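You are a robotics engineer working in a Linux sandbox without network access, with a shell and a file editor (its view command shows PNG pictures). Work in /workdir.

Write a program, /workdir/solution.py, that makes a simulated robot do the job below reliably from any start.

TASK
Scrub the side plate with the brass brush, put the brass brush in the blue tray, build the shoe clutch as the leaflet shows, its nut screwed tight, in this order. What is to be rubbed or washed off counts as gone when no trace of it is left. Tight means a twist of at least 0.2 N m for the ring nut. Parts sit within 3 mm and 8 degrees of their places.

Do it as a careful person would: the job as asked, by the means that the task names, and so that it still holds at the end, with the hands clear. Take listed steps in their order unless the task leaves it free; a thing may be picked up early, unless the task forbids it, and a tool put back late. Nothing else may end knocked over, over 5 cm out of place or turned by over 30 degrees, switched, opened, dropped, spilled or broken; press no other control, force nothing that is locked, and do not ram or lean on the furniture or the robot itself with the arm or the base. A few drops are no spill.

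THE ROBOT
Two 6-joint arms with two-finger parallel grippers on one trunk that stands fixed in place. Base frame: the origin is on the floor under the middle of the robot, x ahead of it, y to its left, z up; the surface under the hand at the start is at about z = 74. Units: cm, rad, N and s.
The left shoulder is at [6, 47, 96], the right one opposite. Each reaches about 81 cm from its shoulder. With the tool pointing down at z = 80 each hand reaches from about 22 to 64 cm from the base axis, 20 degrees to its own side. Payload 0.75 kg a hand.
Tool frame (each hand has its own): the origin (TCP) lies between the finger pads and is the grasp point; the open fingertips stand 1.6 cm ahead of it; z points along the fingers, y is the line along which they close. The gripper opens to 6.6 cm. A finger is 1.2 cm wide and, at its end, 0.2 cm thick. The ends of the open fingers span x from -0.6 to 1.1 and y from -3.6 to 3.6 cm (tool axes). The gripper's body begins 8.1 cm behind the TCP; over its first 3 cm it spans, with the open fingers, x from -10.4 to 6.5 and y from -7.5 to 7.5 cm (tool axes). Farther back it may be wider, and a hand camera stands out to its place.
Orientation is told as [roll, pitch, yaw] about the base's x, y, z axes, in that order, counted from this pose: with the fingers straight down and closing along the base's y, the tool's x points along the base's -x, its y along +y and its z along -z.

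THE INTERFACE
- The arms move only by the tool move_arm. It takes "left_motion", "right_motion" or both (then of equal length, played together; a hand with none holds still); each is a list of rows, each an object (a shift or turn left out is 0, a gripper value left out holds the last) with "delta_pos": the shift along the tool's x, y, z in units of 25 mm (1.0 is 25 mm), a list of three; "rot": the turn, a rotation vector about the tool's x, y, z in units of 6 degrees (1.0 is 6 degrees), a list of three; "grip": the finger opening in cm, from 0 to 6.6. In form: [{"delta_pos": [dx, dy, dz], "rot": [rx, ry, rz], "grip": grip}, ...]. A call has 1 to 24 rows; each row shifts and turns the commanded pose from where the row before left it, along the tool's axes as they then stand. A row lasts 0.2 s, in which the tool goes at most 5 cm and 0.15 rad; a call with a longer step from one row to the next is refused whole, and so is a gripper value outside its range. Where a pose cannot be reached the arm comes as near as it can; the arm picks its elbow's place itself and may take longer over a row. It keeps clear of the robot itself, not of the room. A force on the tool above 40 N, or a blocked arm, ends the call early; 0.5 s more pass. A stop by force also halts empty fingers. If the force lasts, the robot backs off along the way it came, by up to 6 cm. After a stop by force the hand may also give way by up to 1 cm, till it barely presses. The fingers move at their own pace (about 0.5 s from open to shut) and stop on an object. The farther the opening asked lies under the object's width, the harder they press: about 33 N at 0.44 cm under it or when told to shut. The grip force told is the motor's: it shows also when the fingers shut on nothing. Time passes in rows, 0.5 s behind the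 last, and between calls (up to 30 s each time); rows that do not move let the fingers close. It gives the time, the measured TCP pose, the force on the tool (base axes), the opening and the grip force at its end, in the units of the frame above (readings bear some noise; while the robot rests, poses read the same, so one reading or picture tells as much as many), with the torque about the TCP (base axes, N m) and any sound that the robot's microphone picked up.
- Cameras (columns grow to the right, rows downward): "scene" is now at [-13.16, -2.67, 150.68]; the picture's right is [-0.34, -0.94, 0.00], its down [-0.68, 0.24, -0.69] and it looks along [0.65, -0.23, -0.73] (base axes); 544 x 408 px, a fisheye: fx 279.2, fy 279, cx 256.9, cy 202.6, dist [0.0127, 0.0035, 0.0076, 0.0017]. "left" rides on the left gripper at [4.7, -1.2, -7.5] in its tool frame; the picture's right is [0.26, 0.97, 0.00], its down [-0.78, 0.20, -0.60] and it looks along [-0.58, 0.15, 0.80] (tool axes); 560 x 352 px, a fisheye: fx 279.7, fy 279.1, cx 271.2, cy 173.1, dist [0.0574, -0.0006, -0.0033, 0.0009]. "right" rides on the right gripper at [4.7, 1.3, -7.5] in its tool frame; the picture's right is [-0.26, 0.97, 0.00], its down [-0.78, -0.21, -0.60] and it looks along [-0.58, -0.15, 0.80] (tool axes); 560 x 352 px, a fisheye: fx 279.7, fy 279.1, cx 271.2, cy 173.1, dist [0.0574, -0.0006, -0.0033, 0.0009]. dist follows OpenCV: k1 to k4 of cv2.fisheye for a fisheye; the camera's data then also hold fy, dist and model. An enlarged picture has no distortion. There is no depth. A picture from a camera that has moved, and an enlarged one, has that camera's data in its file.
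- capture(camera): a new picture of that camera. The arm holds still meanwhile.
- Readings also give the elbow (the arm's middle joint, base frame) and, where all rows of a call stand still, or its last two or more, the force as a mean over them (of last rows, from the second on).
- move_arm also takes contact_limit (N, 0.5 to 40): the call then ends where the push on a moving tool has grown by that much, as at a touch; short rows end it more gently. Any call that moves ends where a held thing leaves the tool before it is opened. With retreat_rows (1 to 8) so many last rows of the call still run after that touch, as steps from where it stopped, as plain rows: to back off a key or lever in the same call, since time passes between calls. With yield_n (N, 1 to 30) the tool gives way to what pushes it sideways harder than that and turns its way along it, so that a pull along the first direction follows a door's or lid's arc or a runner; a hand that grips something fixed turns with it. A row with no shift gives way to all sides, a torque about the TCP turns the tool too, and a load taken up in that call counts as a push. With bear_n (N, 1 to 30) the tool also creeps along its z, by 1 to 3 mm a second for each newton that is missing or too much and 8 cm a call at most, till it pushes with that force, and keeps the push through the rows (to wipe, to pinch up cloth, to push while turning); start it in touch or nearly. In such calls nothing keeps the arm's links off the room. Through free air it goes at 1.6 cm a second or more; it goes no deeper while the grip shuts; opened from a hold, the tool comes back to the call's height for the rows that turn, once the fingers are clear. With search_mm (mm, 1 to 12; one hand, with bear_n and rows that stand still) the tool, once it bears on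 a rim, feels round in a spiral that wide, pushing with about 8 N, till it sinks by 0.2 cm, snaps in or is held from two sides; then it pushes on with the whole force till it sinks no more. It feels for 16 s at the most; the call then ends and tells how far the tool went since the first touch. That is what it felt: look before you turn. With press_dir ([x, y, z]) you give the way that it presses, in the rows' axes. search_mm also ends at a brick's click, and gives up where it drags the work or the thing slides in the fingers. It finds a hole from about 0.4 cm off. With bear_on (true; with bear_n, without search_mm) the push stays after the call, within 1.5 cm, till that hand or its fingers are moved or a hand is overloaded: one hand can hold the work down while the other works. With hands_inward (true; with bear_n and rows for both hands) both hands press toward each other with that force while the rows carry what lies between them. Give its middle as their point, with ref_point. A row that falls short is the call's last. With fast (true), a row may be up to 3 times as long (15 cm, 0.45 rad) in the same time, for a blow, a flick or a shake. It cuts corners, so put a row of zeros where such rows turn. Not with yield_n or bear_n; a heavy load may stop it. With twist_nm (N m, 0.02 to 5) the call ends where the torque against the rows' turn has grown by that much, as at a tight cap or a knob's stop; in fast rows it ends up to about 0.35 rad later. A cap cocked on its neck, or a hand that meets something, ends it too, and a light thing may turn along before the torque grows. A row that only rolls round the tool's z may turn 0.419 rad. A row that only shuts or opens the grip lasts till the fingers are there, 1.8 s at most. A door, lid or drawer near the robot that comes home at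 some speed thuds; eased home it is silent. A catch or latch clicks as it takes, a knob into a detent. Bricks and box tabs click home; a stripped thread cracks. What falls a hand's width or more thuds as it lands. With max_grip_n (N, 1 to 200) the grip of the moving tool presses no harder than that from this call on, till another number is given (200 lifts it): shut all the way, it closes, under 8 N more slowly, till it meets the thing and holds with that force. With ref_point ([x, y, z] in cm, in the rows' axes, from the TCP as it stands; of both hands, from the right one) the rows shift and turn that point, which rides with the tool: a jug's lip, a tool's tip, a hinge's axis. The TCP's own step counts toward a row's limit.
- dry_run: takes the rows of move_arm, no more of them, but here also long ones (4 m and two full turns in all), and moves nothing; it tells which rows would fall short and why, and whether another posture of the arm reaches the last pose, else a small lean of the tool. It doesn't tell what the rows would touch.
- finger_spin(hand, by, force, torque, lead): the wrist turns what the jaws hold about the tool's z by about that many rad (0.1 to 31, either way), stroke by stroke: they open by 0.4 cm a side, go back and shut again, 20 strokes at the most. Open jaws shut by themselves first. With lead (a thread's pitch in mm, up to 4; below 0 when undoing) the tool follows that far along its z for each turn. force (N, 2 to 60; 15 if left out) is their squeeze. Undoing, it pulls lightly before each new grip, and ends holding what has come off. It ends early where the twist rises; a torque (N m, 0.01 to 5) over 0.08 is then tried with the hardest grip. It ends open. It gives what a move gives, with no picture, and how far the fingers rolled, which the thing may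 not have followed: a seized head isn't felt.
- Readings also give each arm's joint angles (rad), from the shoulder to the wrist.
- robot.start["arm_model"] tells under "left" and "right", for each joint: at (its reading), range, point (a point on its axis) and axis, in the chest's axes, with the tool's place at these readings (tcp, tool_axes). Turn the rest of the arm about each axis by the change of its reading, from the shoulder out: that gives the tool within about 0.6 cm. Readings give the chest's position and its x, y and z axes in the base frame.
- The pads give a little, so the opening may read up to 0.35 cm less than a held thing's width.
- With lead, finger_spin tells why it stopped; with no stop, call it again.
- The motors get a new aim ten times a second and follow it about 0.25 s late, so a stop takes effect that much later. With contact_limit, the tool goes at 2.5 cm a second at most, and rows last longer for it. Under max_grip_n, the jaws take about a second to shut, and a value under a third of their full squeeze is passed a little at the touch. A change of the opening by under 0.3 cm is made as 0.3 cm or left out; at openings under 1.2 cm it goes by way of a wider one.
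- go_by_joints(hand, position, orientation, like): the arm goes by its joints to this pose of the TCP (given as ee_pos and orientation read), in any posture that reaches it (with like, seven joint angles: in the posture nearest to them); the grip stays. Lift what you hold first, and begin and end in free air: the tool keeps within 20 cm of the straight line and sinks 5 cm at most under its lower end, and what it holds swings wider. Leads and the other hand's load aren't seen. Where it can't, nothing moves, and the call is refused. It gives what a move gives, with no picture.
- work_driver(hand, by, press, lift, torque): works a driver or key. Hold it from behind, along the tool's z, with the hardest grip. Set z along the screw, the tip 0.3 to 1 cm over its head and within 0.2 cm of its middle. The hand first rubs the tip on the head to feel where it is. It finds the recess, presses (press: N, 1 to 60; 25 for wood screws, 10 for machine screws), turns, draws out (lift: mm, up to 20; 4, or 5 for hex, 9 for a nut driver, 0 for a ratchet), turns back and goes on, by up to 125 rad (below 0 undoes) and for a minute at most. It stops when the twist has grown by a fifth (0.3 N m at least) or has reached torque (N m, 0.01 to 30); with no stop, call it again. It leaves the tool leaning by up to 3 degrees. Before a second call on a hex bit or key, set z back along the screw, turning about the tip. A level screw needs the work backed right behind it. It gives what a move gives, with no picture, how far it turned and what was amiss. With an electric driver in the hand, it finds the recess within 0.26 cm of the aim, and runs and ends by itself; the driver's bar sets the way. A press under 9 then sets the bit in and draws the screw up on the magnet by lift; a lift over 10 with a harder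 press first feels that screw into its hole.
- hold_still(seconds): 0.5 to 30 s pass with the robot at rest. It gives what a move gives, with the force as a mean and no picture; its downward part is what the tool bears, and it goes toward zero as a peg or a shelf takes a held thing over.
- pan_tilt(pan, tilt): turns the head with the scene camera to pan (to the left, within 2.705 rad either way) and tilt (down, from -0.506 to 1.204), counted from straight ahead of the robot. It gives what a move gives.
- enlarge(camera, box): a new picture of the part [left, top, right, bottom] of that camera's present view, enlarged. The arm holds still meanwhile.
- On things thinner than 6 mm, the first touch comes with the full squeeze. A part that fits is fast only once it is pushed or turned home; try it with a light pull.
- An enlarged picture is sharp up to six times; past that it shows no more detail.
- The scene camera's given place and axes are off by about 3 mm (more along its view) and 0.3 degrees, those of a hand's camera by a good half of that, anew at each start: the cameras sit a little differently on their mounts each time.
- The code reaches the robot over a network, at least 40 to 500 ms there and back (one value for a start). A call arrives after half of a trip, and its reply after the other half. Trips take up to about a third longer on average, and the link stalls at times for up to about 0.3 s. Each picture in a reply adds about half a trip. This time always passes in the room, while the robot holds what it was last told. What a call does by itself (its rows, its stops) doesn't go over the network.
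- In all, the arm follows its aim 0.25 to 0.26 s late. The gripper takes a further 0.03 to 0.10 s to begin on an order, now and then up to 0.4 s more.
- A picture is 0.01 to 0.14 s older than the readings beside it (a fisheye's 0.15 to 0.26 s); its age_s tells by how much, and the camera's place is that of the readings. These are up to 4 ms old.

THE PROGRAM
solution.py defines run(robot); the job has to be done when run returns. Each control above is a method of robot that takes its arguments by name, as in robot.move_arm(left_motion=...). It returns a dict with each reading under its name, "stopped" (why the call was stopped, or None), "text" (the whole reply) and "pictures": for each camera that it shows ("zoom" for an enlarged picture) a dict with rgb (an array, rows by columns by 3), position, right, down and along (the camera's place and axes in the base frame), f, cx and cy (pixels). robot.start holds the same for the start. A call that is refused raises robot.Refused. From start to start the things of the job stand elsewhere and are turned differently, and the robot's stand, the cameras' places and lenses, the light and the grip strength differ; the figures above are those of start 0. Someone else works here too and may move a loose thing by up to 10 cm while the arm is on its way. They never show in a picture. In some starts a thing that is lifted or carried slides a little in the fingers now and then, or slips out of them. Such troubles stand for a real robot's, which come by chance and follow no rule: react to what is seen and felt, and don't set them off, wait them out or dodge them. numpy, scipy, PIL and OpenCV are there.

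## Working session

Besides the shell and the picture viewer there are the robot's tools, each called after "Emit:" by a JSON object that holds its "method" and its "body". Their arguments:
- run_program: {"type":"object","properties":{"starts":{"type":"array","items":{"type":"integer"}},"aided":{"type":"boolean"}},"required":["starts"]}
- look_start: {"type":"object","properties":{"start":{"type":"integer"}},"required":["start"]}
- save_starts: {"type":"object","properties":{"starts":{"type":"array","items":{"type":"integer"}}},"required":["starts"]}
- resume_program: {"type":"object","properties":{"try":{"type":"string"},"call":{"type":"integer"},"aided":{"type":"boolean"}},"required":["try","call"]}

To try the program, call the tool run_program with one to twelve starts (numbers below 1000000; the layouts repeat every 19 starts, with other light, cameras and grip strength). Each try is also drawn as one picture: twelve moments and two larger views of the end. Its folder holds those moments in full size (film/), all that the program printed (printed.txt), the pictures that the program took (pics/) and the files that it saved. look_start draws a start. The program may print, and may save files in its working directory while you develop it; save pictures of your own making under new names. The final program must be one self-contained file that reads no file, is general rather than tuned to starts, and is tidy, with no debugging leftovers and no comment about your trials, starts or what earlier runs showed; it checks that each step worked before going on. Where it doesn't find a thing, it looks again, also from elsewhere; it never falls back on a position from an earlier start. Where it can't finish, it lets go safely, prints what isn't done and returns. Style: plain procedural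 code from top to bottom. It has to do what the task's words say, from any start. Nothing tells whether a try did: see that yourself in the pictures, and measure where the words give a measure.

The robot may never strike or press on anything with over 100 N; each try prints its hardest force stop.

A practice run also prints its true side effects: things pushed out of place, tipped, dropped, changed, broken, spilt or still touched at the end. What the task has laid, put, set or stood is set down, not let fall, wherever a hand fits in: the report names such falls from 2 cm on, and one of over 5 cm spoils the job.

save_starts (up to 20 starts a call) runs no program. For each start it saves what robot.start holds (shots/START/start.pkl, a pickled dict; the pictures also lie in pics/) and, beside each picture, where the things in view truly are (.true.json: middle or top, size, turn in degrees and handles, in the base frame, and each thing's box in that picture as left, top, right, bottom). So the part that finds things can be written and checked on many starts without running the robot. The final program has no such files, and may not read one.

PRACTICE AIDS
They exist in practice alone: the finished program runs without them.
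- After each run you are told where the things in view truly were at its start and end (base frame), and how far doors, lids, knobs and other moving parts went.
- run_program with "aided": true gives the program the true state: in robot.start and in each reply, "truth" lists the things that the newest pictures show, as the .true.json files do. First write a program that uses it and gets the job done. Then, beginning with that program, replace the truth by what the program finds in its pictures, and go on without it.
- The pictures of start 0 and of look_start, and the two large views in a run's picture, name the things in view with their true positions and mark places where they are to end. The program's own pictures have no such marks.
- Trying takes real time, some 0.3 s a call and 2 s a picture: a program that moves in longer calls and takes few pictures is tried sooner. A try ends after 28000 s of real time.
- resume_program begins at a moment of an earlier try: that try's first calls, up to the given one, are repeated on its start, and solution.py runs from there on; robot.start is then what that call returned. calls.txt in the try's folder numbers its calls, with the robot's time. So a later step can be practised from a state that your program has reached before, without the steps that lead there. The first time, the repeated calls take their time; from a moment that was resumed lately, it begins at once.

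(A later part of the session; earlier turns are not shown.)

```bash
cd /workdir; cat src/f_plan.py
```

```text
# ---------------------------------------------------------------- choosing grasps and ways
# A grasp is the tool's pose in the thing's frame, the width between the pads, and a cost.

TIP = np.array([0.28, 0.0, 1.66])  # the middle between the fingertips, in the tool's frame
STAND_OFF = 4.5
BRISTLES = np.array([6.35, 0.0, 0.0])
chance = np.random.default_rng(0)


def finger_points(opening):
    """Points on the two fingers, in the tool's frame."""
    points = []
    for back in (0, 0.5, 1.1, 1.8, 2.5, 3.1, 3.7, 4.3, 4.9, 5.7, 6.6):
        xs = np.linspace(-0.205 - 0.36 * back, 0.757 + 0.21 * back, 3 + int(0.7 * back))
        points += [(x, opening / 2 + min(0.29 + 0.42 * back, 2.8), TIP[2] - back) for x in xs]
        points += [(x, opening / 2 + 0.02 + 0.096 * back, TIP[2] - back) for x in xs[[0, -1]]]
    return np.array([points, np.array(points) * [1, -1, 1]])


def body_points():
    """Points on the gripper's body, its camera and its camera bracket."""
    boxes = [((-3, 3, 4), (-7.5, 7.5, 8), (-11, -8.1, 2)), ((-10.4, -4.8, 4), (-2.6, 2.6, 3), (-13, -8.1, 2)),
             ((4.3, 6.5, 2), (-2.6, 2.6, 3), (-11, -8.1, 2)), ((3.6, 5.6, 2), (-2.4, 2.4, 3), (-6.9, -6.9, 1)),
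             ((-3.2, 2.6, 3), (-6.3, 6.3, 6), (-6.3, -6.3, 1)), ((-3.5, 3.5, 2), (-4, 4, 2), (-20, -14, 3))]
    return np.vstack([list(itertools.product(*(np.linspace(*span) for span in box))) for box in boxes])


BODY = body_points()
PAD_CORNERS = [(-1.5, 0, -2), (-0.205, 0, 1.66), (0.757, 0, 1.66), (1.51, 0, -2)]
PAD = np.vstack([line(a, b, 0.05)[:, :3] for a, b in zip(PAD_CORNERS, PAD_CORNERS[1:])])


def placed(poses, points):
    """The same points in each of a stack of poses."""
    return np.einsum("nij,kj->nki", poses[:, :3, :3], points) + poses[:, None, :3, 3]


def hand_gaps(tools, opening, things):
    """For each tool pose, the least gap between the things and the fingers, and the body."""
    fingers = gap_to(things, placed(tools, finger_points(opening).reshape(-1, 3))).min(1)
    return fingers, gap_to(things, placed(tools, BODY)).min(1)


def pinches(point, closing, width, pitches, cost=0.0):
    """Grasps from above with the pads on either side of a point, swung about the closing line by the pitches."""
    for pitch, flip in itertools.product(rad(pitches), (1, -1)):
        z = turn(pitch * closing) @ -UP
        axes = np.c_[np.cross(flip * closing, z), flip * closing, z]
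        tip = point + 0.6 * np.sin(pitch) * np.cross(UP, closing)
        yield frame(tip - axes @ TIP, axes), width, cost + 0.25 * np.sin(pitch) ** 2 + 0.1 * (axes[2, 0] > 0.1)


def wall_pinches(angle, inner, outer, top, depth, lean, cost=0.0):
    """Grasps across a curved wall, so deep below its top, with the hand leaning outward to clear the shaft.

    The inner pad bears on the wall with both its edges, so the wall centres itself on that chord."""
    outward, ahead = polar(1, angle), polar(1, angle + 90)
    for pose, _, total in pinches(O, outward, 0, SWINGS, cost):
        pad = apply(pose, PAD)
        rise = top - depth - pad[:, 2].min()
        span = pad[pad[:, 2] + rise < top] @ ahead
        chord = np.sqrt(inner ** 2 - np.ptp(span) ** 2 / 4)
        pose = shifted(pose, (chord + outer) / 2 * outward - (span.min() + span.max()) / 2 * ahead + rise * UP)
        yield turned_about(pose, polar(chord, angle, top), rad(lean) * ahead), round(outer - chord, 1), total


def when_turned(way, grasps):
    """Grasps that are told for a thing turned that way, in the thing's own frame."""
    return [(frame(axes=way.T) @ pose, width, cost) for pose, width, cost in grasps]


def grasp_table(groups, dip=0.0):
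    """With a dip, the fingertips go so much farther down before they shut, to bear on what the thing lies on."""
    poses, widths, costs = zip(*itertools.chain(*groups))
    return dict(pose=np.array(poses), width=np.array(widths), cost=np.array(costs), dip=np.full(len(costs), dip))


def some(grasps, which):
    return {key: values[which] for key, values in grasps.items()}


def both_ways(*pitches):
    return sorted({sign * pitch for pitch in pitches for sign in (1, -1)})


SWINGS = both_ways(0, 12, 24, 33, 40, 47, 54)
ALL_ROUND = SWINGS + both_ways(60, 120, 130, 140, 150, 165, 180)
ACROSS = polar(1, 90)
GRASPS = {
    "shoe": grasp_table(wall_pinches(a, 2.443, 4.895, SHOE_HEIGHT, 0.75, 5, abs(a - 38) / 150) for a in range(20, 66, 9)),
    "plate": grasp_table(wall_pinches(a, 1.87, 4.8, 0.2, 0.57, 13) for a in range(0, 360, 3) if a % 120 > 90),
    "drum": grasp_table(pinches(3.45 * UP, polar(1, a), 4.0, SWINGS) for a in range(0, 180, 10)),
    "nut": grasp_table(pinches(0.62 * UP, polar(1, a), 2.81, ALL_ROUND) for a in range(0, 180, 10)),
    "brush": grasp_table([pinches([-5.5, 0, 2.0], ACROSS, 1.6, SWINGS, 0.1), pinches([-2, 0, 2.0], ACROSS, 1.6, SWINGS),
                          pinches(BRISTLES + 1.15 * UP, ACROSS, 1.3, SWINGS, 0.25)]),
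}
SCRUBBING_GRASP = some(grasp_table([pinches(BRISTLES + 1.15 * UP, ACROSS, 1.3, [-5])]), [0])
FLAT_PLATE_GRASPS = grasp_table([wall_pinches(a, 1.87, 4.8, 0.2, 0.02, 0) for a in range(0, 360, 20)], 0.6)
GRASPS_WHEN_FALLEN = {
    "brush": grasp_table(when_turned(way, pinches(way @ [x, 0, 2.2] - 0.25 * UP, ACROSS, 1.7, SWINGS))
                         for way in WAYS_TO_LIE["brush"][1:] for x in (-5.5, -2)),
    "shoe": grasp_table([when_turned(OVERTURNED, wall_pinches(-a, 2.443, 4.895, 0, 0.7, 0)) for a in (15, 38, 65)]
                        + [when_turned(way, pinches(way @ polar(3.6, a, 0.75), ACROSS, 1.5, SWINGS))
                           for way in WAYS_TO_LIE["shoe"][2:] for a in (0, 12, 65, 78)]),
}


def opening_for(width):
    return min(OPEN, width + 1.5)


def reach_ease(hand, tools, rise):
    """1 where the arm has room to spare at these poses, above and behind them; below 0 where it has none."""
    rooms = [joint_room(hand, poses) for poses in (tools, raised_by(tools, rise), backed_off(tools, STAND_OFF))]
    return np.where(tools[..., 2, 2] < -0.45, np.minimum(np.min(rooms, 0) / 0.25, 1), -9)


def grasp_ease(hand, name, poses, grasps, rise=2.0, play=None):
    """As reach_ease, for grasps of a thing at these poses, counting also the room around the hand.

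    A pose of the tool that has been tried in vain counts for less."""
    tools = poses @ grasps["pose"]
    ease = reach_ease(hand, tools, rise)
    for width in np.unique(grasps["width"]):
        which = np.flatnonzero((ease > -0.3) & (grasps["width"] == width))
        if len(which):
            things = things_near(tools[which, :3, 3].mean(0), 20 + np.ptp(tools[which, :3, 3], axis=0).max(), but=[name])
            opening = opening_for(width) if play is None else width + play
            fingers, body = hand_gaps(tools[which], opening, things)
            behind = hand_gaps(backed_off(tools[which], 2.0), opening, things)[0]
            ease[which] = np.min([ease[which], (np.minimum(fingers, behind) - 0.03) / 0.22, (body - 0.3) / 1.2], 0)
    for tried in arms[hand]["tried"]:
        change = inverse(tried) @ tools
        ease[(ease > 0) & (norm(change[:, :3, 3], axis=1) < 2.5) & (np.trace(change, axis1=1, axis2=2) > 3.85)] *= 0.65
    return ease


def goal_options(name, goals, grasps, rise, hands):
    """For each hand, the ease of each grasp at the goal that suits it best, and that goal's number."""
    options = {}
    for hand in hands:
        eases = np.array([reach_ease(hand, goal @ grasps["pose"], rise) for goal in goals])
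        for k in range(len(goals)):
            worthwhile = (eases[k] > -0.3) & (eases[k] >= np.sort(eases, 0)[-min(3, len(goals))])
            eases[k, ~worthwhile] = -9
            eases[k, worthwhile] = grasp_ease(hand, name, goals[k], some(grasps, worthwhile), rise, 0.15)
        options[hand] = (eases.max(0), eases.argmax(0))
    return options


def free_spots(name):
    """Upright poses of a thing on the board or on the table to its left, well clear of the other things.

    The plate can be taken well only from its posts."""
    thing = world[name][0]
    if thing is PLATE:
        return np.array([pose_of("board") @ frame(PLATE_STAND, rot_z(rad(yaw))) for yaw in range(0, 360, 15)])
    lying = rot_y(rad(-5.5)) if thing is BRUSH else UPRIGHT
    lift = -apply(frame(axes=lying), thing["skin"] - thing["middle"])[:, 2].min()
    others = things_near(O, np.inf, but=[name, "board"]) + [(dict(BOARD, boxes=BOARD["boxes"][2:]), pose_of("board"))]
    found = []
    for low, high, z in (((-15, -25), (15, 25), 0.0), ((-21, 27.5), (1, 41), TABLE_Z - BOARD_Z)):
        spots = np.array([posed_at(thing, np.array([x, y, z + lift]), rot_z(rad(yaw)) @ lying)
                          for x in np.arange(low[0] + 2, high[0], 2.5) for y in np.arange(low[1] + 3, high[1], 2.5)
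                          for yaw in range(0, 360, 90 if thing["period"] == 0 else 15)])
        points = placed(spots, thing["skin"][::1 + len(thing["skin"]) // 40])
        inside = ((points[..., :2] > low) & (points[..., :2] < high)).all((1, 2))
        points[..., 2] = 1.2
        found += list(pose_of("board") @ spots[inside][gap_to(others, apply(pose_of("board"), points[inside])).min(1) > 1.8])
    return np.array(found)


def plan_move(name, goals, final_grasps, rise, hands=HANDS, detours=2):
    """The next move that brings a thing to one of the goals, by way of free spots if need be.

    Gives (merit, hand, grasp, pose to bring it to, whether that is a goal)."""
    finals = goal_options(name, goals, final_grasps, rise, hands)
    plans = [(-9, None, None, None, False)]
    for hand, (ease, goal) in finals.items():
        usable = np.flatnonzero(ease > -0.3)
        grasps = some(final_grasps, usable)
        both = np.minimum(ease[usable], grasp_ease(hand, name, pose_of(name), grasps))
        merits = np.where(both > 0, both + 0.45, 3 * both) - grasps["cost"]
        plans += [(merits[k], hand, some(grasps, k), goals[goal[usable[k]]], True) for k in np.argsort(-merits)[:1]]
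    if max(plan[0] for plan in plans) < (0.0 if name == "plate" else 0.95):
        plans += plans_by_spot(name, finals, final_grasps, detours)
    return max(plans, key=lambda plan: plan[0])


def plans_by_spot(name, finals, final_grasps, detours):
    """Moves that set a thing down where one of the final grasps can take it."""
    spots, grasps = free_spots(name), FLAT_PLATE_GRASPS if name == "plate" else GRASPS[world[name][0]["name"]]

    def best_few(hand, table, ease):
        return [(hand, table, k, ease[k]) for k in np.argsort(table["cost"] - ease)[:24] if ease[k] > -0.2]

    def best_at_spots(options):
        merits = np.array([np.minimum(ease, reach_ease(hand, spots @ table["pose"][k], 2.0)) - table["cost"][k]
                           for hand, table, k, ease in options])
        return merits.max(0), [options[k] for k in merits.argmax(0)]

    def merit_at(spot, hand, table, k, ease):
        return min(ease, grasp_ease(hand, name, spot, some(table, [k]))[0]) - table["cost"][k]

    firsts = [o for hand in HANDS for o in best_few(hand, grasps, grasp_ease(hand, name, pose_of(name), grasps))]
    seconds = [o for hand, (ease, _) in finals.items() for o in best_few(hand, final_grasps, ease)]
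    if not (firsts and seconds and len(spots)):
        return []
    (first_merit, first), (second_merit, second) = best_at_spots(firsts), best_at_spots(seconds)
    way = 0.002 * norm(spots[:, :3, 3] - pose_of(name)[:3, 3], axis=1)
    plans = []
    for s in np.argsort(way - np.minimum(first_merit, second_merit) - 0.2 * (first_merit + second_merit))[:60]:
        merits, (hand, table, k, _) = (merit_at(spots[s], *first[s]), merit_at(spots[s], *second[s])), first[s]
        plans.append((0.8 * min(merits) + 0.2 * max(merits) - way[s], hand, some(table, k), spots[s], False))
    if detours > 1 and max(plan[0] for plan in plans) < 0.3:
        good = [s for s in np.argsort(-second_merit)[:300:10] if merit_at(spots[s], *second[s]) > 0.4]
        if good:
            merit, hand, grasp, spot, _ = plan_move(name, spots[good], grasps, 2.0, HANDS, 1)
            plans.append((min(merit, 1) - 0.4, hand, grasp, spot, False))
    return plans


def plan_hand_over(name, goals, final_grasps, rise, hands):
    """How one hand can take a thing that has fallen over and hold it out for the other to take the right way.

    Gives (merit, (giver, its grasp, the pose to hold the thing in, the taker's grasp), the goal for that or None)."""
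    thing, plans = world[name][0], [(-9, None, None)]
    fallen, plain = GRASPS_WHEN_FALLEN[thing["name"]], GRASPS[thing["name"]]
    points = apply(pose_of("board"), chance.uniform([-14, -14, 9], [-3, 14, 18], (4000, 3)))
    poses = np.array([posed_at(thing, *pair) for pair in zip(points, Rotation.from_quat(chance.normal(size=(4000, 4))).as_matrix())])
    things, finals = things_near(O, np.inf, but=[name]), goal_options(name, goals, final_grasps, rise, hands)

    def holding_ease(hand, grasp):
        tools = poses @ grasp["pose"]
        room = np.minimum(joint_room(hand, tools), joint_room(hand, backed_off(tools, 6)))
        own_side = 0.25 - np.sign(SHOULDERS[hand][1]) * tools[:, 1, 2]
        return np.min([room / 0.3, own_side / 0.6, (0.4 - tools[:, 2, 2]) / 0.6, np.ones(len(tools))], 0)

    def best_few(table, merits, aims):
        return [(merits[k], some(table, k), aims[k]) for k in np.argsort(-merits)[:16] if merits[k] > -0.3]

    for giver, taker in (HANDS, HANDS[::-1]):
        takes = best_few(plain, 0.6 - plain["cost"], [None] * len(plain["cost"]))
        if taker in finals:
            takes += best_few(final_grasps, finals[taker][0] + 0.2 - final_grasps["cost"], np.array(goals)[finals[taker][1]])
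        eases = [holding_ease(taker, take) for _, take, _ in takes]
        for first, give, _ in best_few(fallen, grasp_ease(giver, name, pose_of(name), fallen) - fallen["cost"], fallen["cost"]):
            giving = holding_ease(giver, give) - 0.02 * (points[:, 2] - BOARD_Z)
            for (second, take, goal), ease in zip(takes, eases):
                tools = np.array([backed_off(take["pose"], distance) for distance in (0, 2, 5)])
                fingers, body = hand_gaps(tools, opening_for(take["width"]), [(hand_shape(give["width"] + 1), give["pose"])])
                apart = min(fingers.min() / 0.5, (body.min() - 0.8) / 1.5, 1)
                for s in np.argsort(-np.minimum(giving, ease))[:4 * int(apart > 0)]:
                    clear = min(gaps.min() for gaps in hand_gaps(poses[s] @ np.array([give["pose"], *tools]), 4, things)) / 3
                    merits = (first, second, apart, giving[s], ease[s], min(clear, 1))
                    plans.append((0.7 * min(merits) + 0.3 * np.mean(merits), (giver, give, poses[s], take), goal))
    return max(plans, key=lambda plan: plan[0])


def raised(hand, pose, z):
    """The pose lifted to height z, and drawn toward the shoulder as far as the arm needs."""
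    if z <= pose[2, 3]:
        return pose
    pose = raised_by(pose, z - pose[2, 3])
    for _ in range(20):
        if joints_for(hand, as_read(hand, pose))[2] < 0.75:
            pose = shifted(pose, polar(-0.5, np.degrees(bearing(hand, pose[:3, 3]))))
    return pose


def hand_points(hand, opening=None):
    """Points on the hand and on its load, in the tool's frame."""
    arm = arms[hand]
    load = [apply(arm["in_hand"], world[arm["holds"]][0]["skin"])] if arm["holds"] else []
    return np.vstack([BODY, *finger_points(opening or arm["width"]), *load])


def travel(robot, hand, goal, opening=None):
    """Go to a true pose by the lowest way that keeps the hand and its load clear of everything."""
    start, points = tool_pose(hand), hand_points(hand, opening)
    things, best = things_near(O, np.inf, but=[arms[hand]["holds"]]) + [hand_as_thing(other(hand))], (-np.inf, None)
    for back, z in itertools.product((0, 9), (0, 83, 87, 91, 95, 100)):
        ends = [backed_off(end, back) if joint_room(hand, backed_off(end, back)) > 0 else end for end in (start, goal)]
        corners = [start, *(raised(hand, end, z) for end in ends), goal]
        path = [pose for a, b in zip(corners, corners[1:]) if not np.allclose(a, b) for pose in by_joints(hand, a, b)] or [goal]
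        poses = np.array([start] + [between(a, b, share) for a, b in zip([start] + path, path) for share in (0.33, 0.67, 1)])
        gaps = gap_to(things, placed(poses, points)).min(1)
        wanted = np.minimum(*(gaps[end] + 0.25 * norm(poses[:, :3, 3] - poses[end, :3, 3], axis=1) for end in (0, -1)))
        spare = (gaps - np.minimum(wanted, 2.5)).min()
        best = max(best, (spare - 0.005 * z - 0.02 * back, path), key=lambda way: way[0])
        if spare > -0.3:
            break
    move(robot, hand, best[1], opening)


def is_parked(hand):
    return norm(tool_pose(hand)[:3, 3] - park_pose(hand)[:3, 3]) < 4


def park(robot, hand):
    if not is_parked(hand):
        travel(robot, hand, park_pose(hand))
```

```bash
cd /workdir; cat src/g_hands.py src/h_scrub.py
```

```text
# ---------------------------------------------------------------- looking, taking and putting down

CLEAR_ENOUGH = {"shoe": 0.55, "nut": 0.5, "plate": 0.45, "drum": 0.45, "holder": 0.42, "brush": 0.42, "tray": 0.35}


def hand_mask(picture, clouds):
    mask = np.zeros(picture["rgb"].shape[:2], np.uint8)
    for points in clouds:
        cv2.fillConvexPoly(mask, cv2.convexHull(np.round(project(picture, points)).astype(np.int32)), 1)
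    return cv2.dilate(mask, np.ones((9, 9)))


def hand_picture(robot, hand, point, radius):
    arm, tool = arms[hand], tool_pose(hand)
    picture = zoom(robot, hand, seen_from(arm["lens"], tool @ arm["mount"]), point, radius)
    picture["mask"] = hand_mask(picture, apply(tool, finger_points(arm["width"])))
    return picture


def orange_only(picture):
    """A picture that shows nothing but the outline of what is orange."""
    red, blue = tints(picture)
    level = 40 + 160 * np.clip((red - 0.32) / 0.16, 0, 1) * np.clip((-blue - 0.12) / 0.15, 0, 1)
    return dict({key: value for key, value in picture.items() if isinstance(key, str)}, rgb=np.dstack([level] * 3))


def see_thing(picture, hand, name, reach):
    """Where a thing that lies within reach of its expected place appears in a hand's picture."""
    (thing, pose), middle = world[name], middle_of(name)
    others = things_near(middle, thing["radius"], but=[name, "board", "surroundings"]) + [hand_as_thing(other(hand))]
    nearer = unit(picture["position"] - middle) * min(reach / 2, 1.2)
    best = fit(picture, thing, [shifted(pose, k * nearer) for k in ((-1, 0, 1) if reach > 1 else (0,))], reach, others)
    if best[1] < 0.6 or thing is BRUSH and reach > 1:
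        turns = [O, *np.eye(3) * rad(6), *np.eye(3) * rad(-6)]
        guesses = [shifted(turned_about(pose, middle, vector), k * nearer) for vector in turns for k in (-1, 0, 1)]
        fits = [best, fit(picture, thing, guesses, reach + 1.2, others, keep=6)]
        if thing is BRUSH:
            outline, _ = fit(orange_only(picture), thing, guesses, reach + 1.2, others, keep=6)
            fits.append(refine(picture, thing, outline, others, (4, 3, 2, 2), (0.5, 0.05)))
        best = max(fits, key=lambda found: found[1] - 0.05 * abs(apply(found[0], thing["middle"]) - middle)[2])
    if best[1] < CLEAR_ENOUGH[thing["name"]]:
        raise Failed(f"the {name} is not where it was seen")
    return best[0]


def see_load(picture, hand):
    """Find how the held thing lies in the hand; it may have slid, or swung about the pads."""
    check_load(hand)
    arm = arms[hand]
    thing, view = world[arm["holds"]][0], seen_from(picture, arm["mount"])
    slack = (0.3, 0.1, 0.3, 0.02, 0.25, 0.03) if thing is BRUSH else (0.4, 0.2, 0.4, 0.1, 0.25, 0.15)
    best = fit(view, thing, [arm["in_hand"]], 0.4, (), slack)
    if best[1] < 0.6:
        guesses = [turned_about(arm["in_hand"], TIP, rad([0, swing, spin]))
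                   for swing in range(-36, 37, 9) for spin in ((0,) if thing is BRUSH else (-10, 0, 10))]
        best = max(best, fit(view, thing, guesses, 1.0, (), slack, 5), key=lambda found: found[1] - 0.05 * (found is not best))
    if best[1] < 0.35:
        raise Failed(f"the {arm['holds']} is not clear to see in the {hand} hand")
    arm["in_hand"] = best[0]
    carry_along(hand)


def look_at_load(robot, hand):
    name = arms[hand]["holds"]
    point = (middle_of(name) + apply(tool_pose(hand), TIP)) / 2
    see_load(hand_picture(robot, hand, point, world[name][0]["radius"] + 1.5), hand)


def look_at(robot, hand, fixture, reach=0.4):
    """Find where the hand truly is by a thing that stands still, and how its load lies in it."""
    load = arms[hand]["holds"]
    picture = hand_picture(robot, hand, (middle_of(fixture) + middle_of(load or fixture)) / 2, 9)
    if load:
        see_load(picture, hand)
    correct_hand(hand, pose_of(fixture) @ inverse(see_thing(picture, hand, fixture, reach)) @ tool_pose(hand))


def viewpoint(hand, tool):
    """A pose drawn back along the camera's line of sight till the hand and its load are well clear."""
    away, points = unit(0.35 * UP - (tool @ arms[hand]["mount"])[:3, 2]), hand_points(hand)
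    things = things_near(tool[:3, 3], 25, but=[arms[hand]["holds"]])
    poses = [shifted(tool, distance * away) for distance in range(3, 13)]
    return next((pose for pose in poses if gap_to(things, apply(pose, points)).min() > 2), poses[-1])


def go(robot, hand, tool, opening=None):
    move(robot, hand, straight(tool_pose(hand), tool), opening)


def load_to(hand, pose):
    """The tool pose that brings the load to a pose, if the arm can get there."""
    tool = pose @ inverse(arms[hand]["in_hand"])
    if joint_room(hand, tool) < -0.1:
        raise Failed(f"the {arms[hand]['holds']} lies so in the hand that its place is out of reach")
    return tool


def close_on(robot, hand, name, grasp):
    """Bring the fingers around a thing by sight, and shut them on it."""
    arm, thing = arms[hand], world[name][0]

    def look(reach):
        point = (middle_of(name) + apply(pose_of(name) @ grasp["pose"], TIP)) / 2
        seen = see_thing(hand_picture(robot, hand, point, thing["radius"] + reach + 1), hand, name, reach)
        if hand_with(name):
            correct_hand(hand, pose_of(name) @ inverse(seen) @ tool_pose(hand))
        else:
            too_high = apply(seen, thing["middle"])[2] - middle_of(name)[2]
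            if abs(too_high - arm["offset"][2]) > 2.2:
                raise Failed(f"the {name} is not where it was seen")
            world[name] = (thing, raised_by(seen, -too_high))
            correct_hand(hand, raised_by(tool_pose(hand), -too_high))
        return pose_of(name) @ grasp["pose"]

    arm["tried"].append(pose_of(name) @ grasp["pose"])
    travel(robot, hand, backed_off(pose_of(name) @ grasp["pose"], STAND_OFF), opening_for(grasp["width"]))
    go(robot, hand, backed_off(look(2.5), 2.2))
    tool = look(0.7)
    for _ in range(3):
        follow(robot, hand, straight(tool_pose(hand), tool))
        tool = look(0.5)
        beside, above = norm((tool_pose(hand) - tool)[:2, 3]), (tool_pose(hand) - tool)[2, 3]
        if beside < 0.3 and -0.25 < above < 0.1:
            break
    if norm((tool_pose(hand) - tool)[:3, 3]) > 0.9:
        raise Failed(f"the fingers do not get around the {name}")
    in_hand, expected = inverse(tool_pose(hand)) @ pose_of(name), inverse(grasp["pose"])
    if grasp["dip"]:
        follow(robot, hand, straight(tool_pose(hand), shifted(tool, -grasp["dip"] * pose_of(name)[:3, 2]), 0.3))
    set_grip(robot, hand, 0)
    if not -0.7 < arm["width"] - grasp["width"] < 0.4:
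        raise Failed(f"the fingers shut to {arm['width']:.1f} cm on the {name}")
    arm.update(holds=name, taken_at=tool, in_hand=shifted(expected, (in_hand - expected)[:3, 3] * [1, 0, 1]))


def lift_clear(robot, hand):
    """Lift the load straight up, and off the pins or the shaft if it is on them."""
    thing, pose = world[arms[hand]["holds"]]
    rise, tool = 2.5, tool_pose(hand)
    if norm((pose - pose_of("holder"))[:2, 3]) < 2.5:
        top = pose_of("holder")[2, 3] + (PIN_TOP if thing is SHOE else SHAFT_TOP)
        rise = max(1.0, top + 1.2 - apply(pose, thing["skin"])[:, 2].min())
    move(robot, hand, [raised_by(tool, height) for height in (0.2, 0.5, *np.linspace(0.9, rise, int(rise / 0.8) + 1))])


def take(robot, hand, name, grasp):
    park(robot, other(hand))
    close_on(robot, hand, name, grasp)
    lift_clear(robot, hand)
    look_at_load(robot, hand)


def let_go(robot, hand, play=1.4):
    """Open the fingers by so much and draw them back."""
    arm = arms[hand]
    arm["holds"] = None
    set_grip(robot, hand, arm["width"] + play)
    away = [raised_by(backed_off(tool_pose(hand), back), 0.5) for back in (3.5, 2.0, 0.5)]
    follow(robot, hand, straight(tool_pose(hand), next((pose for pose in away if joint_room(hand, pose) > -0.1), away[-1])))


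def put_down(robot, hand, pose):
    """Set the load down in a pose, aiming lower till the soft arm shows that it rests."""
    arm = arms[hand]
    travel(robot, hand, raised_by(pose, 2.5) @ inverse(arm["in_hand"]))
    with contextlib.suppress(Failed):
        look_at_load(robot, hand)
    go(robot, hand, raised_by(pose, 1.2) @ inverse(arm["in_hand"]))
    for depth in (0.5, 1.1):
        aim = raised_by(pose, -depth) @ inverse(arm["in_hand"])
        if not follow(robot, hand, straight(tool_pose(hand), aim, 0.5)) or (tool_pose(hand) - aim)[2, 3] > 0.25:
            break
    check_load(hand)
    world[arm["holds"]] = (world[arm["holds"]][0], pose)
    let_go(robot, hand)


def set_aside(robot, hand):
    """Put the load upright on a free spot, or else back where it was taken."""
    arm, name = arms[hand], arms[hand]["holds"]
    spots, grasp = free_spots(name), grasp_table([[(inverse(arm["in_hand"]), arm["width"], 0.0)]])
    way = 0.01 * norm(spots[:, :3, 3] - (pose_of(name)[:3, 3] + apply(pose_of("board"), [-8, 0, 0])) / 2, axis=1)
    best = np.argsort(way - reach_ease(hand, spots @ grasp["pose"][0], 3.0))[:60]
    merit, spot = max((grasp_ease(hand, name, spots[s], grasp)[0] - way[s], s) for s in best)
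    back = brought_to_rest(world[name][0], arm["taken_at"] @ arm["in_hand"], -UP, things_near(O, np.inf, but=[name]))
    put_down(robot, hand, spots[spot] if merit > -0.5 else back)


def free_hand(robot, hand):
    """After a trouble, set down what a hand still holds, or else open it and draw it back."""
    for _ in range(3):
        if arms[hand]["holds"] and not has_lost_load(hand):
            with contextlib.suppress(Failed):
                lift_clear(robot, hand)
                return set_aside(robot, hand)
    if arms[hand]["holds"] or not is_parked(hand):
        let_go(robot, hand, 0.8)


def hand_over(robot, name, giver, give, pose, take_grasp):
    """Pass a thing from hand to hand in the air. Gives the hand that has it."""
    take(robot, giver, name, give)
    travel(robot, giver, load_to(giver, pose))
    look_at_load(robot, giver)
    close_on(robot, other(giver), name, take_grasp)
    let_go(robot, giver)
    park(robot, giver)
    look_at_load(robot, other(giver))
    return other(giver)


def look_from_hand(robot, hand, point, pitch):
    """Look over the bench from above with a hand's camera, for what the head cannot see."""
    park(robot, other(hand))
    tool = frame(axes=tool_axes(bearing(hand, point), pitch))
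    camera = tool @ arms[hand]["mount"]
    travel(robot, hand, raised(hand, shifted(tool, point - 36 * camera[:3, 2] - camera[:3, 3]), 92), OPEN)
    view = (lambda place, radius: hand_picture(robot, hand, place, radius)), []
    overview = view[0](point, 40)
    with contextlib.suppress(Failed):
        correct_hand(hand, pose_of("holder") @ inverse(see_thing(overview, hand, "holder", 3.5)) @ tool_pose(hand))
        overview = seen_from(overview, tool_pose(hand) @ arms[hand]["mount"])
    return view, overview


def search_for(robot, name):
    """If the survey has missed a thing, look again: on the holder, where it was last, and from the hands."""
    if not missing([name]):
        return
    view = head_view(robot)
    find_on_holder(view, name)
    centres = [middle_of("holder") + UP] + ([apply(last_seen[name], LOOSE[name]["middle"])] if name in last_seen else [])
    for centre in centres:
        if missing([name]) and name != "brush":
            centre[2] = BOARD_Z + (5 if norm((centre - middle_of("holder"))[:2]) < 5 else 1)
            find_at(view, [name], [centre] + [centre + polar(3.5, a) for a in range(0, 360, 60)])
    for (x, y), hand in itertools.product(((9, 0), (9, 20), (-8, 12)), HANDS):
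        if missing([name]):
            side = np.sign(SHOULDERS[hand][1])
            find_loose(*look_from_hand(robot, hand, apply(pose_of("board"), [x, side * y, 1]), rad(5)))
    if missing([name]):
        raise Failed(f"the {name} is nowhere to be seen")


def fetch(robot, name, goals, grasps, rise, hands=HANDS):
    """Get a thing into a hand that can bring it to one of the goals. Gives that hand and goal."""
    for _ in range(4):
        merit, hand, grasp, pose, is_goal = plan_move(name, goals, grasps, rise, hands)
        if merit < -0.1 and world[name][0]["name"] in GRASPS_WHEN_FALLEN:
            other_merit, moves, goal = plan_hand_over(name, goals, grasps, rise, hands)
            if other_merit > max(merit, -0.3):
                hand = hand_over(robot, name, *moves)
                if goal is not None:
                    return hand, goal
                set_aside(robot, hand)
                continue
        if merit < -0.7:
            raise Failed(f"no hand can take the {name} where it is to go")
        take(robot, hand, name, grasp)
        if is_goal:
            arms[hand]["tried"].append(pose @ grasp["pose"])
            return hand, pose
        put_down(robot, hand, pose)
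    raise Failed(f"the {name} was set down and taken again to no avail")


# ---------------------------------------------------------------- scrubbing

SECTORS = np.arange(30, 390, 60)
scrubbing = dict(owed=np.full(len(SECTORS), 2), radii=[4.0, 3.9, 3.5, 4.2, 3.7, 4.0, 3.4], rust_tint=None)
done = set()


def brush_on_plate(azimuth, yaw, rise, side=0.0):
    """The bristles on the plate's ring at an azimuth; with the same yaw, the handle lies across the centre."""
    axes = rot_z(rad(yaw))
    point = pose_of("plate")[:3, 3] + polar(scrubbing["radii"][0], azimuth, 0.2 + rise) + polar(side, azimuth + 90)
    return frame(point - axes @ BRISTLES, axes)


def plate_face(robot):
    """Points of the plate's face as the head sees them, with their tint (red against blue) and brightness in %."""
    picture = zoom(robot, "scene", head["lens"], middle_of("plate"), 7)
    pose, quality = fit(picture, PLATE, spun(PLATE, pose_of("plate")), 1.5, (), (0.5, 0.5, 0.1, 0.02, 0.02, 0.1))
    if quality < CLEAR_ENOUGH["plate"] or lean_of(pose) > rad(5):
        raise Failed("the plate does not lie as it did")
    world["plate"] = (PLATE, pose)
    grid = np.array(list(itertools.product(np.arange(-4.6, 4.7, 0.1), np.arange(-4.6, 4.7, 0.1), [0.2])))
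    from_holes = norm(grid[:, None, :2] - np.array(HOLES["plate"])[:, :2], axis=2).min(1)
    points = apply(pose, grid[(np.abs(norm(grid, axis=1) - 3.35) < 1.15) & (from_holes > 0.8)])
    logs = 100 * np.log(cv2.GaussianBlur(picture["rgb"].astype(np.float32), (0, 0), 2.5) + 1)
    colours = sample(logs, project(picture, points)[None])[0]
    return points - pose[:3, 3], colours[:, 0] - colours[:, 2], colours.mean(1)


def rusty_sectors(robot):
    """Which sectors of the plate show rust: browner than bare steel, or darker than their surroundings."""
    points, tint, brightness = plate_face(robot)
    x, y = points[:, :2].T
    terms, keep = np.c_[np.ones(len(x)), x, y, x * x, x * y, y * y], np.ones(len(x), bool)
    for _ in range(4):
        shade = brightness - terms @ np.linalg.lstsq(terms[keep], brightness[keep], rcond=None)[0]
        keep = shade > -2
    rusty = (tint > min(scrubbing["rust_tint"] - 15, np.percentile(tint, 10) + 3)) | (shade < -4)
    off = np.abs(wrap(np.degrees(np.arctan2(y, x))[rusty] - SECTORS[:, None], 360))
    return (off < 36).sum(1) >= 15


def scrub_sector(robot, hand, azimuth, yaw):
    """Feel for the plate with the bristles and rub to and fro along its ring."""
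    def tool(rise, side=0.0):
        return brush_on_plate(azimuth, yaw, rise, side) @ inverse(arms[hand]["in_hand"])

    move(robot, hand, by_joints(hand, tool_pose(hand), tool(1.2)))
    look_at(robot, hand, "plate", 0.8)
    for depth in (0.45, 0.85, 1.25):
        follow(robot, hand, straight(tool_pose(hand), tool(-depth), 0.6))
        touch = (tool_pose(hand) - tool(0))[2, 3]
        if touch + depth > 0.3:
            break
    check_load(hand)
    rubbed = follow(robot, hand, [tool(touch - 0.4, side) for side in 2.4 * np.sin(np.pi / 3 * np.arange(1, 25))])
    check_load(hand)
    go(robot, hand, raised_by(tool_pose(hand), 1.5))
    return rubbed


def scrub_plate(robot):
    """Scrub sector by sector, round after round, till each has had a further pass after it looked clean."""
    for name in ("plate", "brush"):
        search_for(robot, name)
    if lean_of(pose_of("plate")) > rad(5):
        return put_down(robot, *fetch(robot, "plate", free_spots("plate"), FLAT_PLATE_GRASPS, 3.0))
    if scrubbing["rust_tint"] is None:
        scrubbing["rust_tint"] = np.median(plate_face(robot)[1])
    goals = [brush_on_plate(a, a, 0.5) for a in range(0, 360, 30)]
    hand, _ = fetch(robot, "brush", goals, SCRUBBING_GRASP, 3.0, [min(HANDS, key=lambda h: norm(SHOULDERS[h] - middle_of("plate")))])
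    owed, radii = scrubbing["owed"], scrubbing["radii"]

    def tool(azimuth, yaw, rise):
        return brush_on_plate(azimuth, yaw, rise) @ inverse(arms[hand]["in_hand"])

    neutral = min(range(0, 360, 3), key=lambda a: abs(joints_for(hand, as_read(hand, tool(a, a, 0)))[5]))
    angles = wrap(SECTORS - neutral, 360)
    while owed.any() and len(radii) > 1:
        for count, k in enumerate([k for k in np.argsort(angles) if owed[k]]):
            azimuth, yaw = neutral + angles[k], neutral + np.clip(angles[k], -158, 158)
            if not count:
                travel(robot, hand, tool(azimuth, yaw, 3.0))
                look_at(robot, hand, "plate", 2.5)
            owed[k] -= scrub_sector(robot, hand, azimuth, yaw)
        travel(robot, hand, shifted(tool(neutral, neutral, 5.0), [-4, 16 * np.sign(SHOULDERS[hand][1]), 0]))
        owed[rusty_sectors(robot)] = 2
        radii.pop(0)
    done.add("scrubbing")


def brush_is_in_tray():
    """Whether the brush was laid in the tray and has not been seen elsewhere since."""
    if "brush laid" not in done or "brush" not in world:
        return "brush laid" in done
    x, y, z = apply(inverse(pose_of("tray")) @ pose_of("brush"), [(-8.5, 0, 1.7), (8.5, 0, 1.7)]).T
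    return not hand_with("brush") and np.abs(x).max() < 11 and np.abs(y).max() < 3.6 and z.max() < 4


def stow_brush(robot):
    search_for(robot, "brush")
    goals = [pose_of("tray") @ frame((0, 0, 0.45), rot_z(rad(a)) @ rot_y(rad(-3))) for a in (0, 180)]
    hand = hand_with("brush")
    if hand:
        goal = max(goals, key=lambda goal: joint_room(hand, goal @ inverse(arms[hand]["in_hand"])))
    else:
        hand, goal = fetch(robot, "brush", goals, GRASPS["brush"], 4.0)
    travel(robot, hand, load_to(hand, raised_by(goal, 4)))
    look_at(robot, hand, "tray", 2.0)
    put_down(robot, hand, goal)
    done.add("brush laid")
```

```bash
cd /workdir; cat src/i_build.py src/y_main.py; cat exp3.py
```

```text
# ---------------------------------------------------------------- building the clutch

DRUM_WEB, SHAFT_STEP, THREAD_PITCH, NUT_OPENING = 2.45, 8.04, 0.175, 4.6
TIGHT = 0.25  # N m


def at_height(goal, z):
    return raised_by(goal, pose_of("holder")[2, 3] + z - goal[2, 3])


def misfit(name, goal):
    """How far beside and how far above their places the holes of a part are, at the worst."""
    holes = HOLES[world[name][0]["name"]]
    error = apply(pose_of(name), holes) - apply(goal, holes)
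    return norm(error[:, :2], axis=1).max(), error[:, 2].max()


def hover(robot, hand, goal, look, tolerance):
    """Bring the load to a pose in free air, correcting by sight till its holes are in line."""
    for _ in range(5):
        settle(robot, hand, load_to(hand, goal))
        look()
        if misfit(arms[hand]["holds"], goal)[0] < tolerance:
            break


def sink(robot, hand, goal, look):
    """Lower the load straight down, then if need be toward the goal and harder. Gives whether it went down."""
    name = arms[hand]["holds"]
    for extra in (0.0, 0.3):
        aim = raised_by(goal, -extra) if extra else raised_by(pose_of(name), (goal - pose_of(name))[2, 3])
        follow(robot, hand, straight(tool_pose(hand), load_to(hand, aim), 0.35))
        look()
        if misfit(name, goal)[1] < 0.3:
            return True
    return False


def slip_over(robot, hand, goal, top, depth, look, tolerance=0.07):
    """Bring the holes of the load over pins that end at height top, and so deep onto them."""
    for _ in range(4):
        hover(robot, hand, at_height(goal, top + 0.4), look, tolerance)
        if sink(robot, hand, at_height(goal, top - depth), look):
            return
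        follow(robot, hand, [raised_by(tool_pose(hand), 0.5)])
    raise Failed(f"the {arms[hand]['holds']} does not go on")


def approach_holder(robot, hand, goal):
    travel(robot, hand, viewpoint(hand, load_to(hand, goal)))
    look_at(robot, hand, "holder", 2.5)
    travel(robot, hand, load_to(hand, goal))
    look_at(robot, hand, "holder", 0.8)


def check_seat(robot, hand, name, seat):
    """Look whether a part that was let go lies in its seat, and count it as built if so."""
    count_as_built(name, seat)
    picture = hand_picture(robot, hand, middle_of("holder"), 7)
    seen, _ = fit(picture, world["holder"][0], [pose_of("holder")], 0.8, (), (0.5, 0.05))
    count_as_loose(name)
    picture = seen_from(picture, pose_of("holder") @ inverse(seen) @ camera_pose(picture))
    world[name] = (LOOSE[name], see_thing(picture, hand, name, 0.8))
    beside, above = misfit(name, seat)
    if beside > 0.2 or above > 0.2:
        raise Failed(f"the {name} lies {beside:.1f} cm beside and {above:.1f} cm above its seat")
    count_as_built(name, seat)


def fit_shoe(robot, name):
    hand, goal = fetch(robot, name, [raised_by(seat, 0.6) for seat in seats_for(name)], GRASPS["shoe"], 3.0)

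    def look():
        look_at(robot, hand, "holder")

    approach_holder(robot, hand, at_height(goal, PIN_TOP + 1.3))
    slip_over(robot, hand, goal, PIN_TOP, 0.7, look)
    if not any(sink(robot, hand, goal, look) for _ in range(3)):
        raise Failed(f"the {name} does not go on its second pin")
    let_go(robot, hand, 0.7)
    check_seat(robot, hand, name, at_height(goal, DISC_TOP))


def fit_plate(robot):
    hand, goal = fetch(robot, "plate", [on_holder(PIN_TOP - 0.35, a) for a in (0, 120, 240)], GRASPS["plate"], 6.0)

    def look():
        look_at(robot, hand, "holder")

    approach_holder(robot, hand, at_height(goal, SHAFT_TOP + 1.0))
    hover(robot, hand, at_height(goal, SHAFT_TOP + 0.5), look, 0.3)
    go(robot, hand, load_to(hand, at_height(goal, PIN_TOP + 1.5)))
    look()
    slip_over(robot, hand, goal, PIN_TOP, 0.55, look)
    let_go(robot, hand, 0.7)
    check_seat(robot, hand, "plate", at_height(goal, PLATE_SEAT))


def look_from_head(robot, hand):
    """Find where the hand truly is by its load, seen from the head; its height is taken as known."""
    arm, tool = arms[hand], tool_pose(hand)
    thing, pose = world[arm["holds"]]
    picture = zoom(robot, "scene", head["lens"], middle_of(arm["holds"]) - 3 * UP, 11)
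    picture["mask"] = hand_mask(picture, [*apply(tool, finger_points(arm["width"])), apply(tool, BODY)])
    seen, quality = fit(picture, thing, [pose], 1.5, (), (0.5, 0.5, 0.5, 0.06, 0.06, 0.001))
    if quality < 0.35:
        raise Failed(f"the {arm['holds']} is not clear to see")
    middle = on_plane(picture, project(picture, apply(seen, thing["middle"])), middle_of(arm["holds"])[2])
    correct_hand(hand, posed_at(thing, middle, seen[:3, :3]) @ inverse(arm["in_hand"]))


def fit_drum(robot):
    hand, goal = fetch(robot, "drum", [on_holder(DRUM_SEAT, a) for a in range(0, 360, 10)], GRASPS["drum"], 7.5)

    def look():
        look_at_load(robot, hand)
        look_from_head(robot, hand)

    travel(robot, hand, load_to(hand, at_height(goal, SHAFT_TOP + 1.2)))
    look()
    slip_over(robot, hand, goal, SHAFT_TOP - DRUM_WEB + 0.3, 1.3, look, 0.12)
    for z in (SHAFT_STEP - DRUM_WEB - 0.9, DRUM_SEAT):
        if not any(sink(robot, hand, at_height(goal, z), look) for _ in range(3)):
            break
    let_go(robot, hand)
    check_seat(robot, hand, "drum", goal)


def fit_nut(robot):
    """Set the nut on the end of the shaft, till it rests on the thread."""
    goals = [on_holder(THREAD_TOP + NUT_HEIGHT / 2, a) @ posed_at(NUT, O, way) for a in range(0, 360, 10) for way in (UPRIGHT, OVERTURNED)]
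    hand, goal = fetch(robot, "nut", goals, GRASPS["nut"], 2.5)
    if goal[2, 2] < 0:
        flip = posed_at(NUT, NUT["middle"], OVERTURNED)
        goal, arms[hand]["in_hand"] = goal @ flip, arms[hand]["in_hand"] @ flip
        carry_along(hand)

    def look():
        look_at(robot, hand, "holder")

    approach_holder(robot, hand, at_height(goal, SHAFT_TOP + 1.6))
    slip_over(robot, hand, goal, SHAFT_TOP, 0.7, look)
    let_go(robot, hand)
    check_seat(robot, hand, "nut", goal)


def fit_next_part(robot):
    wanted = [name for name in LOOSE if name not in built and seats_for(name)]
    name = min(wanted, key=lambda name: norm(middle_of(name) - middle_of("holder")) if name in world else np.inf)
    search_for(robot, name)
    if name in SHOES and name not in built:
        fit_shoe(robot, name)
    elif name not in built:
        {"plate": fit_plate, "drum": fit_drum, "nut": fit_nut}[name](robot)


def longest_stroke(nut):
    """The hand and grasp that can turn the nut farthest at one go, and the nut's yaw at both ends."""
    yaws, strokes = rad(np.arange(-270, 270, 3)), []
    poses = np.array([frame(nut[:3, 3], rot_z(yaw)) for yaw in yaws])
    things = things_near(nut[:3, 3], 30, but=["nut"])
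    for hand, (grasp, _, _) in itertools.product(HANDS, pinches(0.7 * UP, polar(1, 0), 0, (33, 40, 45, 50, 55))):
        fingers, body = hand_gaps(poses @ grasp, OPEN, things)
        elbow = joints_for(hand, as_read(hand, poses @ grasp))[:, 2]
        free = (joint_room(hand, poses @ grasp) > 0.03) & (elbow > 0.6) & (fingers > 0.2) & (body > 1.5)
        for is_free, run in itertools.groupby(range(len(yaws)), free.__getitem__):
            run = list(run)[:50]
            if is_free and len(run) > 5:
                strokes.append((len(run) - 10 * grasp[2, 2] - 10 * (grasp[2, 0] > 0), hand, grasp, yaws[run[-1]], yaws[run[0]]))
    if not strokes:
        raise Failed("no hand can turn the nut")
    return max(strokes, key=lambda stroke: stroke[0])[1:]


def turn_nut_down(robot, heights):
    """Turn the nut stroke by stroke about its own axis till it is tight, noting its height after each stroke."""
    hand, grasp, first, last = longest_stroke(on_holder(NUT_SEAT))
    arm, advance, errors = arms[hand], THREAD_PITCH * (first - last) / (2 * np.pi), {}

    def tool(yaw, rise=0.0):
        return frame(on_holder(heights[-1] + rise)[:3, 3], rot_z(yaw)) @ grasp

    def swing(yaw, rise):
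        """The way round the nut from here to one end of the stroke; the arm's error differs from end to end."""
        arm.update(errors.get(yaw, {}))
        start, end = arm["read"] @ inverse(grasp), as_read(hand, tool(yaw, rise)) @ inverse(grasp)
        count = rows_between(start, end, swing=0.135)
        return [as_true(hand, between(start, end, k / count) @ grasp) for k in range(1, count + 1)]

    def look(yaw=None):
        look_at(robot, hand, "holder", 0.6 if yaw in errors else 2.0)
        if yaw is not None:
            errors[yaw] = dict(offset=arm["offset"], twist=arm["twist"])

    park(robot, other(hand))
    travel(robot, hand, backed_off(tool(first), 3.0), NUT_OPENING)
    look()
    go(robot, hand, tool(first, 0.8))
    look(first)
    move(robot, hand, swing(last, 0.8))
    look(last)
    strokes_at_seat = 0
    for stroke in range(int(2.5 / advance)):
        move(robot, hand, swing(first, 0.0))
        for _ in range(3):
            look(first)
            if norm((tool_pose(hand) - tool(first))[:3, 3]) < 0.2:
                break
            follow(robot, hand, [tool(first)])
        set_grip(robot, hand, 0)
        if not 2.2 < arm["width"] < 3.1:
            raise Failed(f"the fingers shut to {arm['width']:.1f} cm on the nut")
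        arm.update(holds="nut", in_hand=inverse(grasp), taken_at=tool(first))
        near_seat = heights[-1] < NUT_SEAT + 0.25
        free = follow(robot, hand, swing(last, -advance - 0.1), twist_nm=TIGHT if near_seat else 2 * TIGHT)
        resists = "twist" in arm["stop"] or "torque" in arm["stop"]
        look(last if free else None)
        heights.append((pose_of("nut") - pose_of("holder"))[2, 3])
        if stroke * advance > 0.4 and min(heights[-3:]) > THREAD_TOP - 0.1:
            raise Failed("the nut does not take the thread")
        arm["holds"] = None
        set_grip(robot, hand, NUT_OPENING)
        strokes_at_seat += heights[-1] < NUT_SEAT + 0.1
        if heights[-1] < NUT_SEAT + 0.1 and (resists or strokes_at_seat * advance > 0.3):
            return let_go(robot, hand, 0.4)
    raise Failed("the nut does not come down on the drum")


def screw_nut(robot):
    """While it is turned the nut counts as loose; after a trouble it stays so unless it has taken the thread."""
    heights = [built["nut"][1][2, 3]]
    count_as_loose("nut")
    try:
        turn_nut_down(robot, heights)
        done.add("tightening")
    finally:
        if np.median(heights[-3:]) < THREAD_TOP - 0.15:
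            if hand_with("nut"):
                arms[hand_with("nut")]["holds"] = None
            count_as_built("nut", on_holder(np.median(heights[-3:])))
# ---------------------------------------------------------------- the job

STEPS = (("scrubbing the side plate", scrub_plate, lambda: "scrubbing" in done),
         ("putting the brush in the tray", stow_brush, brush_is_in_tray),
         ("fitting the parts", fit_next_part, lambda: len(built) == 6),
         ("screwing the nut tight", screw_nut, lambda: "tightening" in done))


def steps_left():
    return [(title, step) for title, step, is_done in STEPS if not is_done()]


def get_ready(robot):
    for hand in HANDS:
        move(robot, hand, by_joints(hand, tool_pose(hand), park_pose(hand)), OPEN)
        if arms[hand]["calibration"] < 0.8:
            calibrate_camera(hand, robot.capture(camera=hand)["pictures"][hand])
    robot.pan_tilt(pan=0.03, tilt=0.9)
    head["lens"] = robot.capture(camera="scene")["pictures"]["scene"]


def clear_hands(robot):
    for hand in HANDS:
        free_hand(robot, hand)
    for hand in HANDS:
        park(robot, hand)


def run(robot):
    """Look over the bench and do the first step that is not done, again and again; after a trouble, clear the hands first."""
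    wake_arms(robot)
    troubles, went_well = 0, True
    for _ in range(40):
        try:
            if not head:
                get_ready(robot)
            if not went_well:
                clear_hands(robot)
            if not hand_with("brush"):
                for hand in HANDS:
                    park(robot, hand)
                survey(robot)
            if not steps_left() or troubles > 15:
                break
            steps_left()[0][1](robot)
            went_well = True
            for arm in arms.values():
                arm["tried"].clear()
        except (Failed, robot.Refused) as trouble:
            print("Trouble:", trouble)
            troubles, went_well = troubles + 1, False
    else:
        with contextlib.suppress(Failed, robot.Refused):
            clear_hands(robot)
    if scrubbing["owed"].any() and "scrubbing" in done:
        print("Not sure: the side plate may still show a trace of rust.")
    print("Not done: " + ", ".join(title for title, _ in steps_left()) + "." if steps_left() else "The job is done.")
def after(robot):
    global TIGHT
    if "tightening" in done:
        for TIGHT in (0.2, 0.12, 0.06):
            say("EXPERIMENT", TIGHT)
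            screw_nut(robot)
        park(robot, "left"); park(robot, "right")
```

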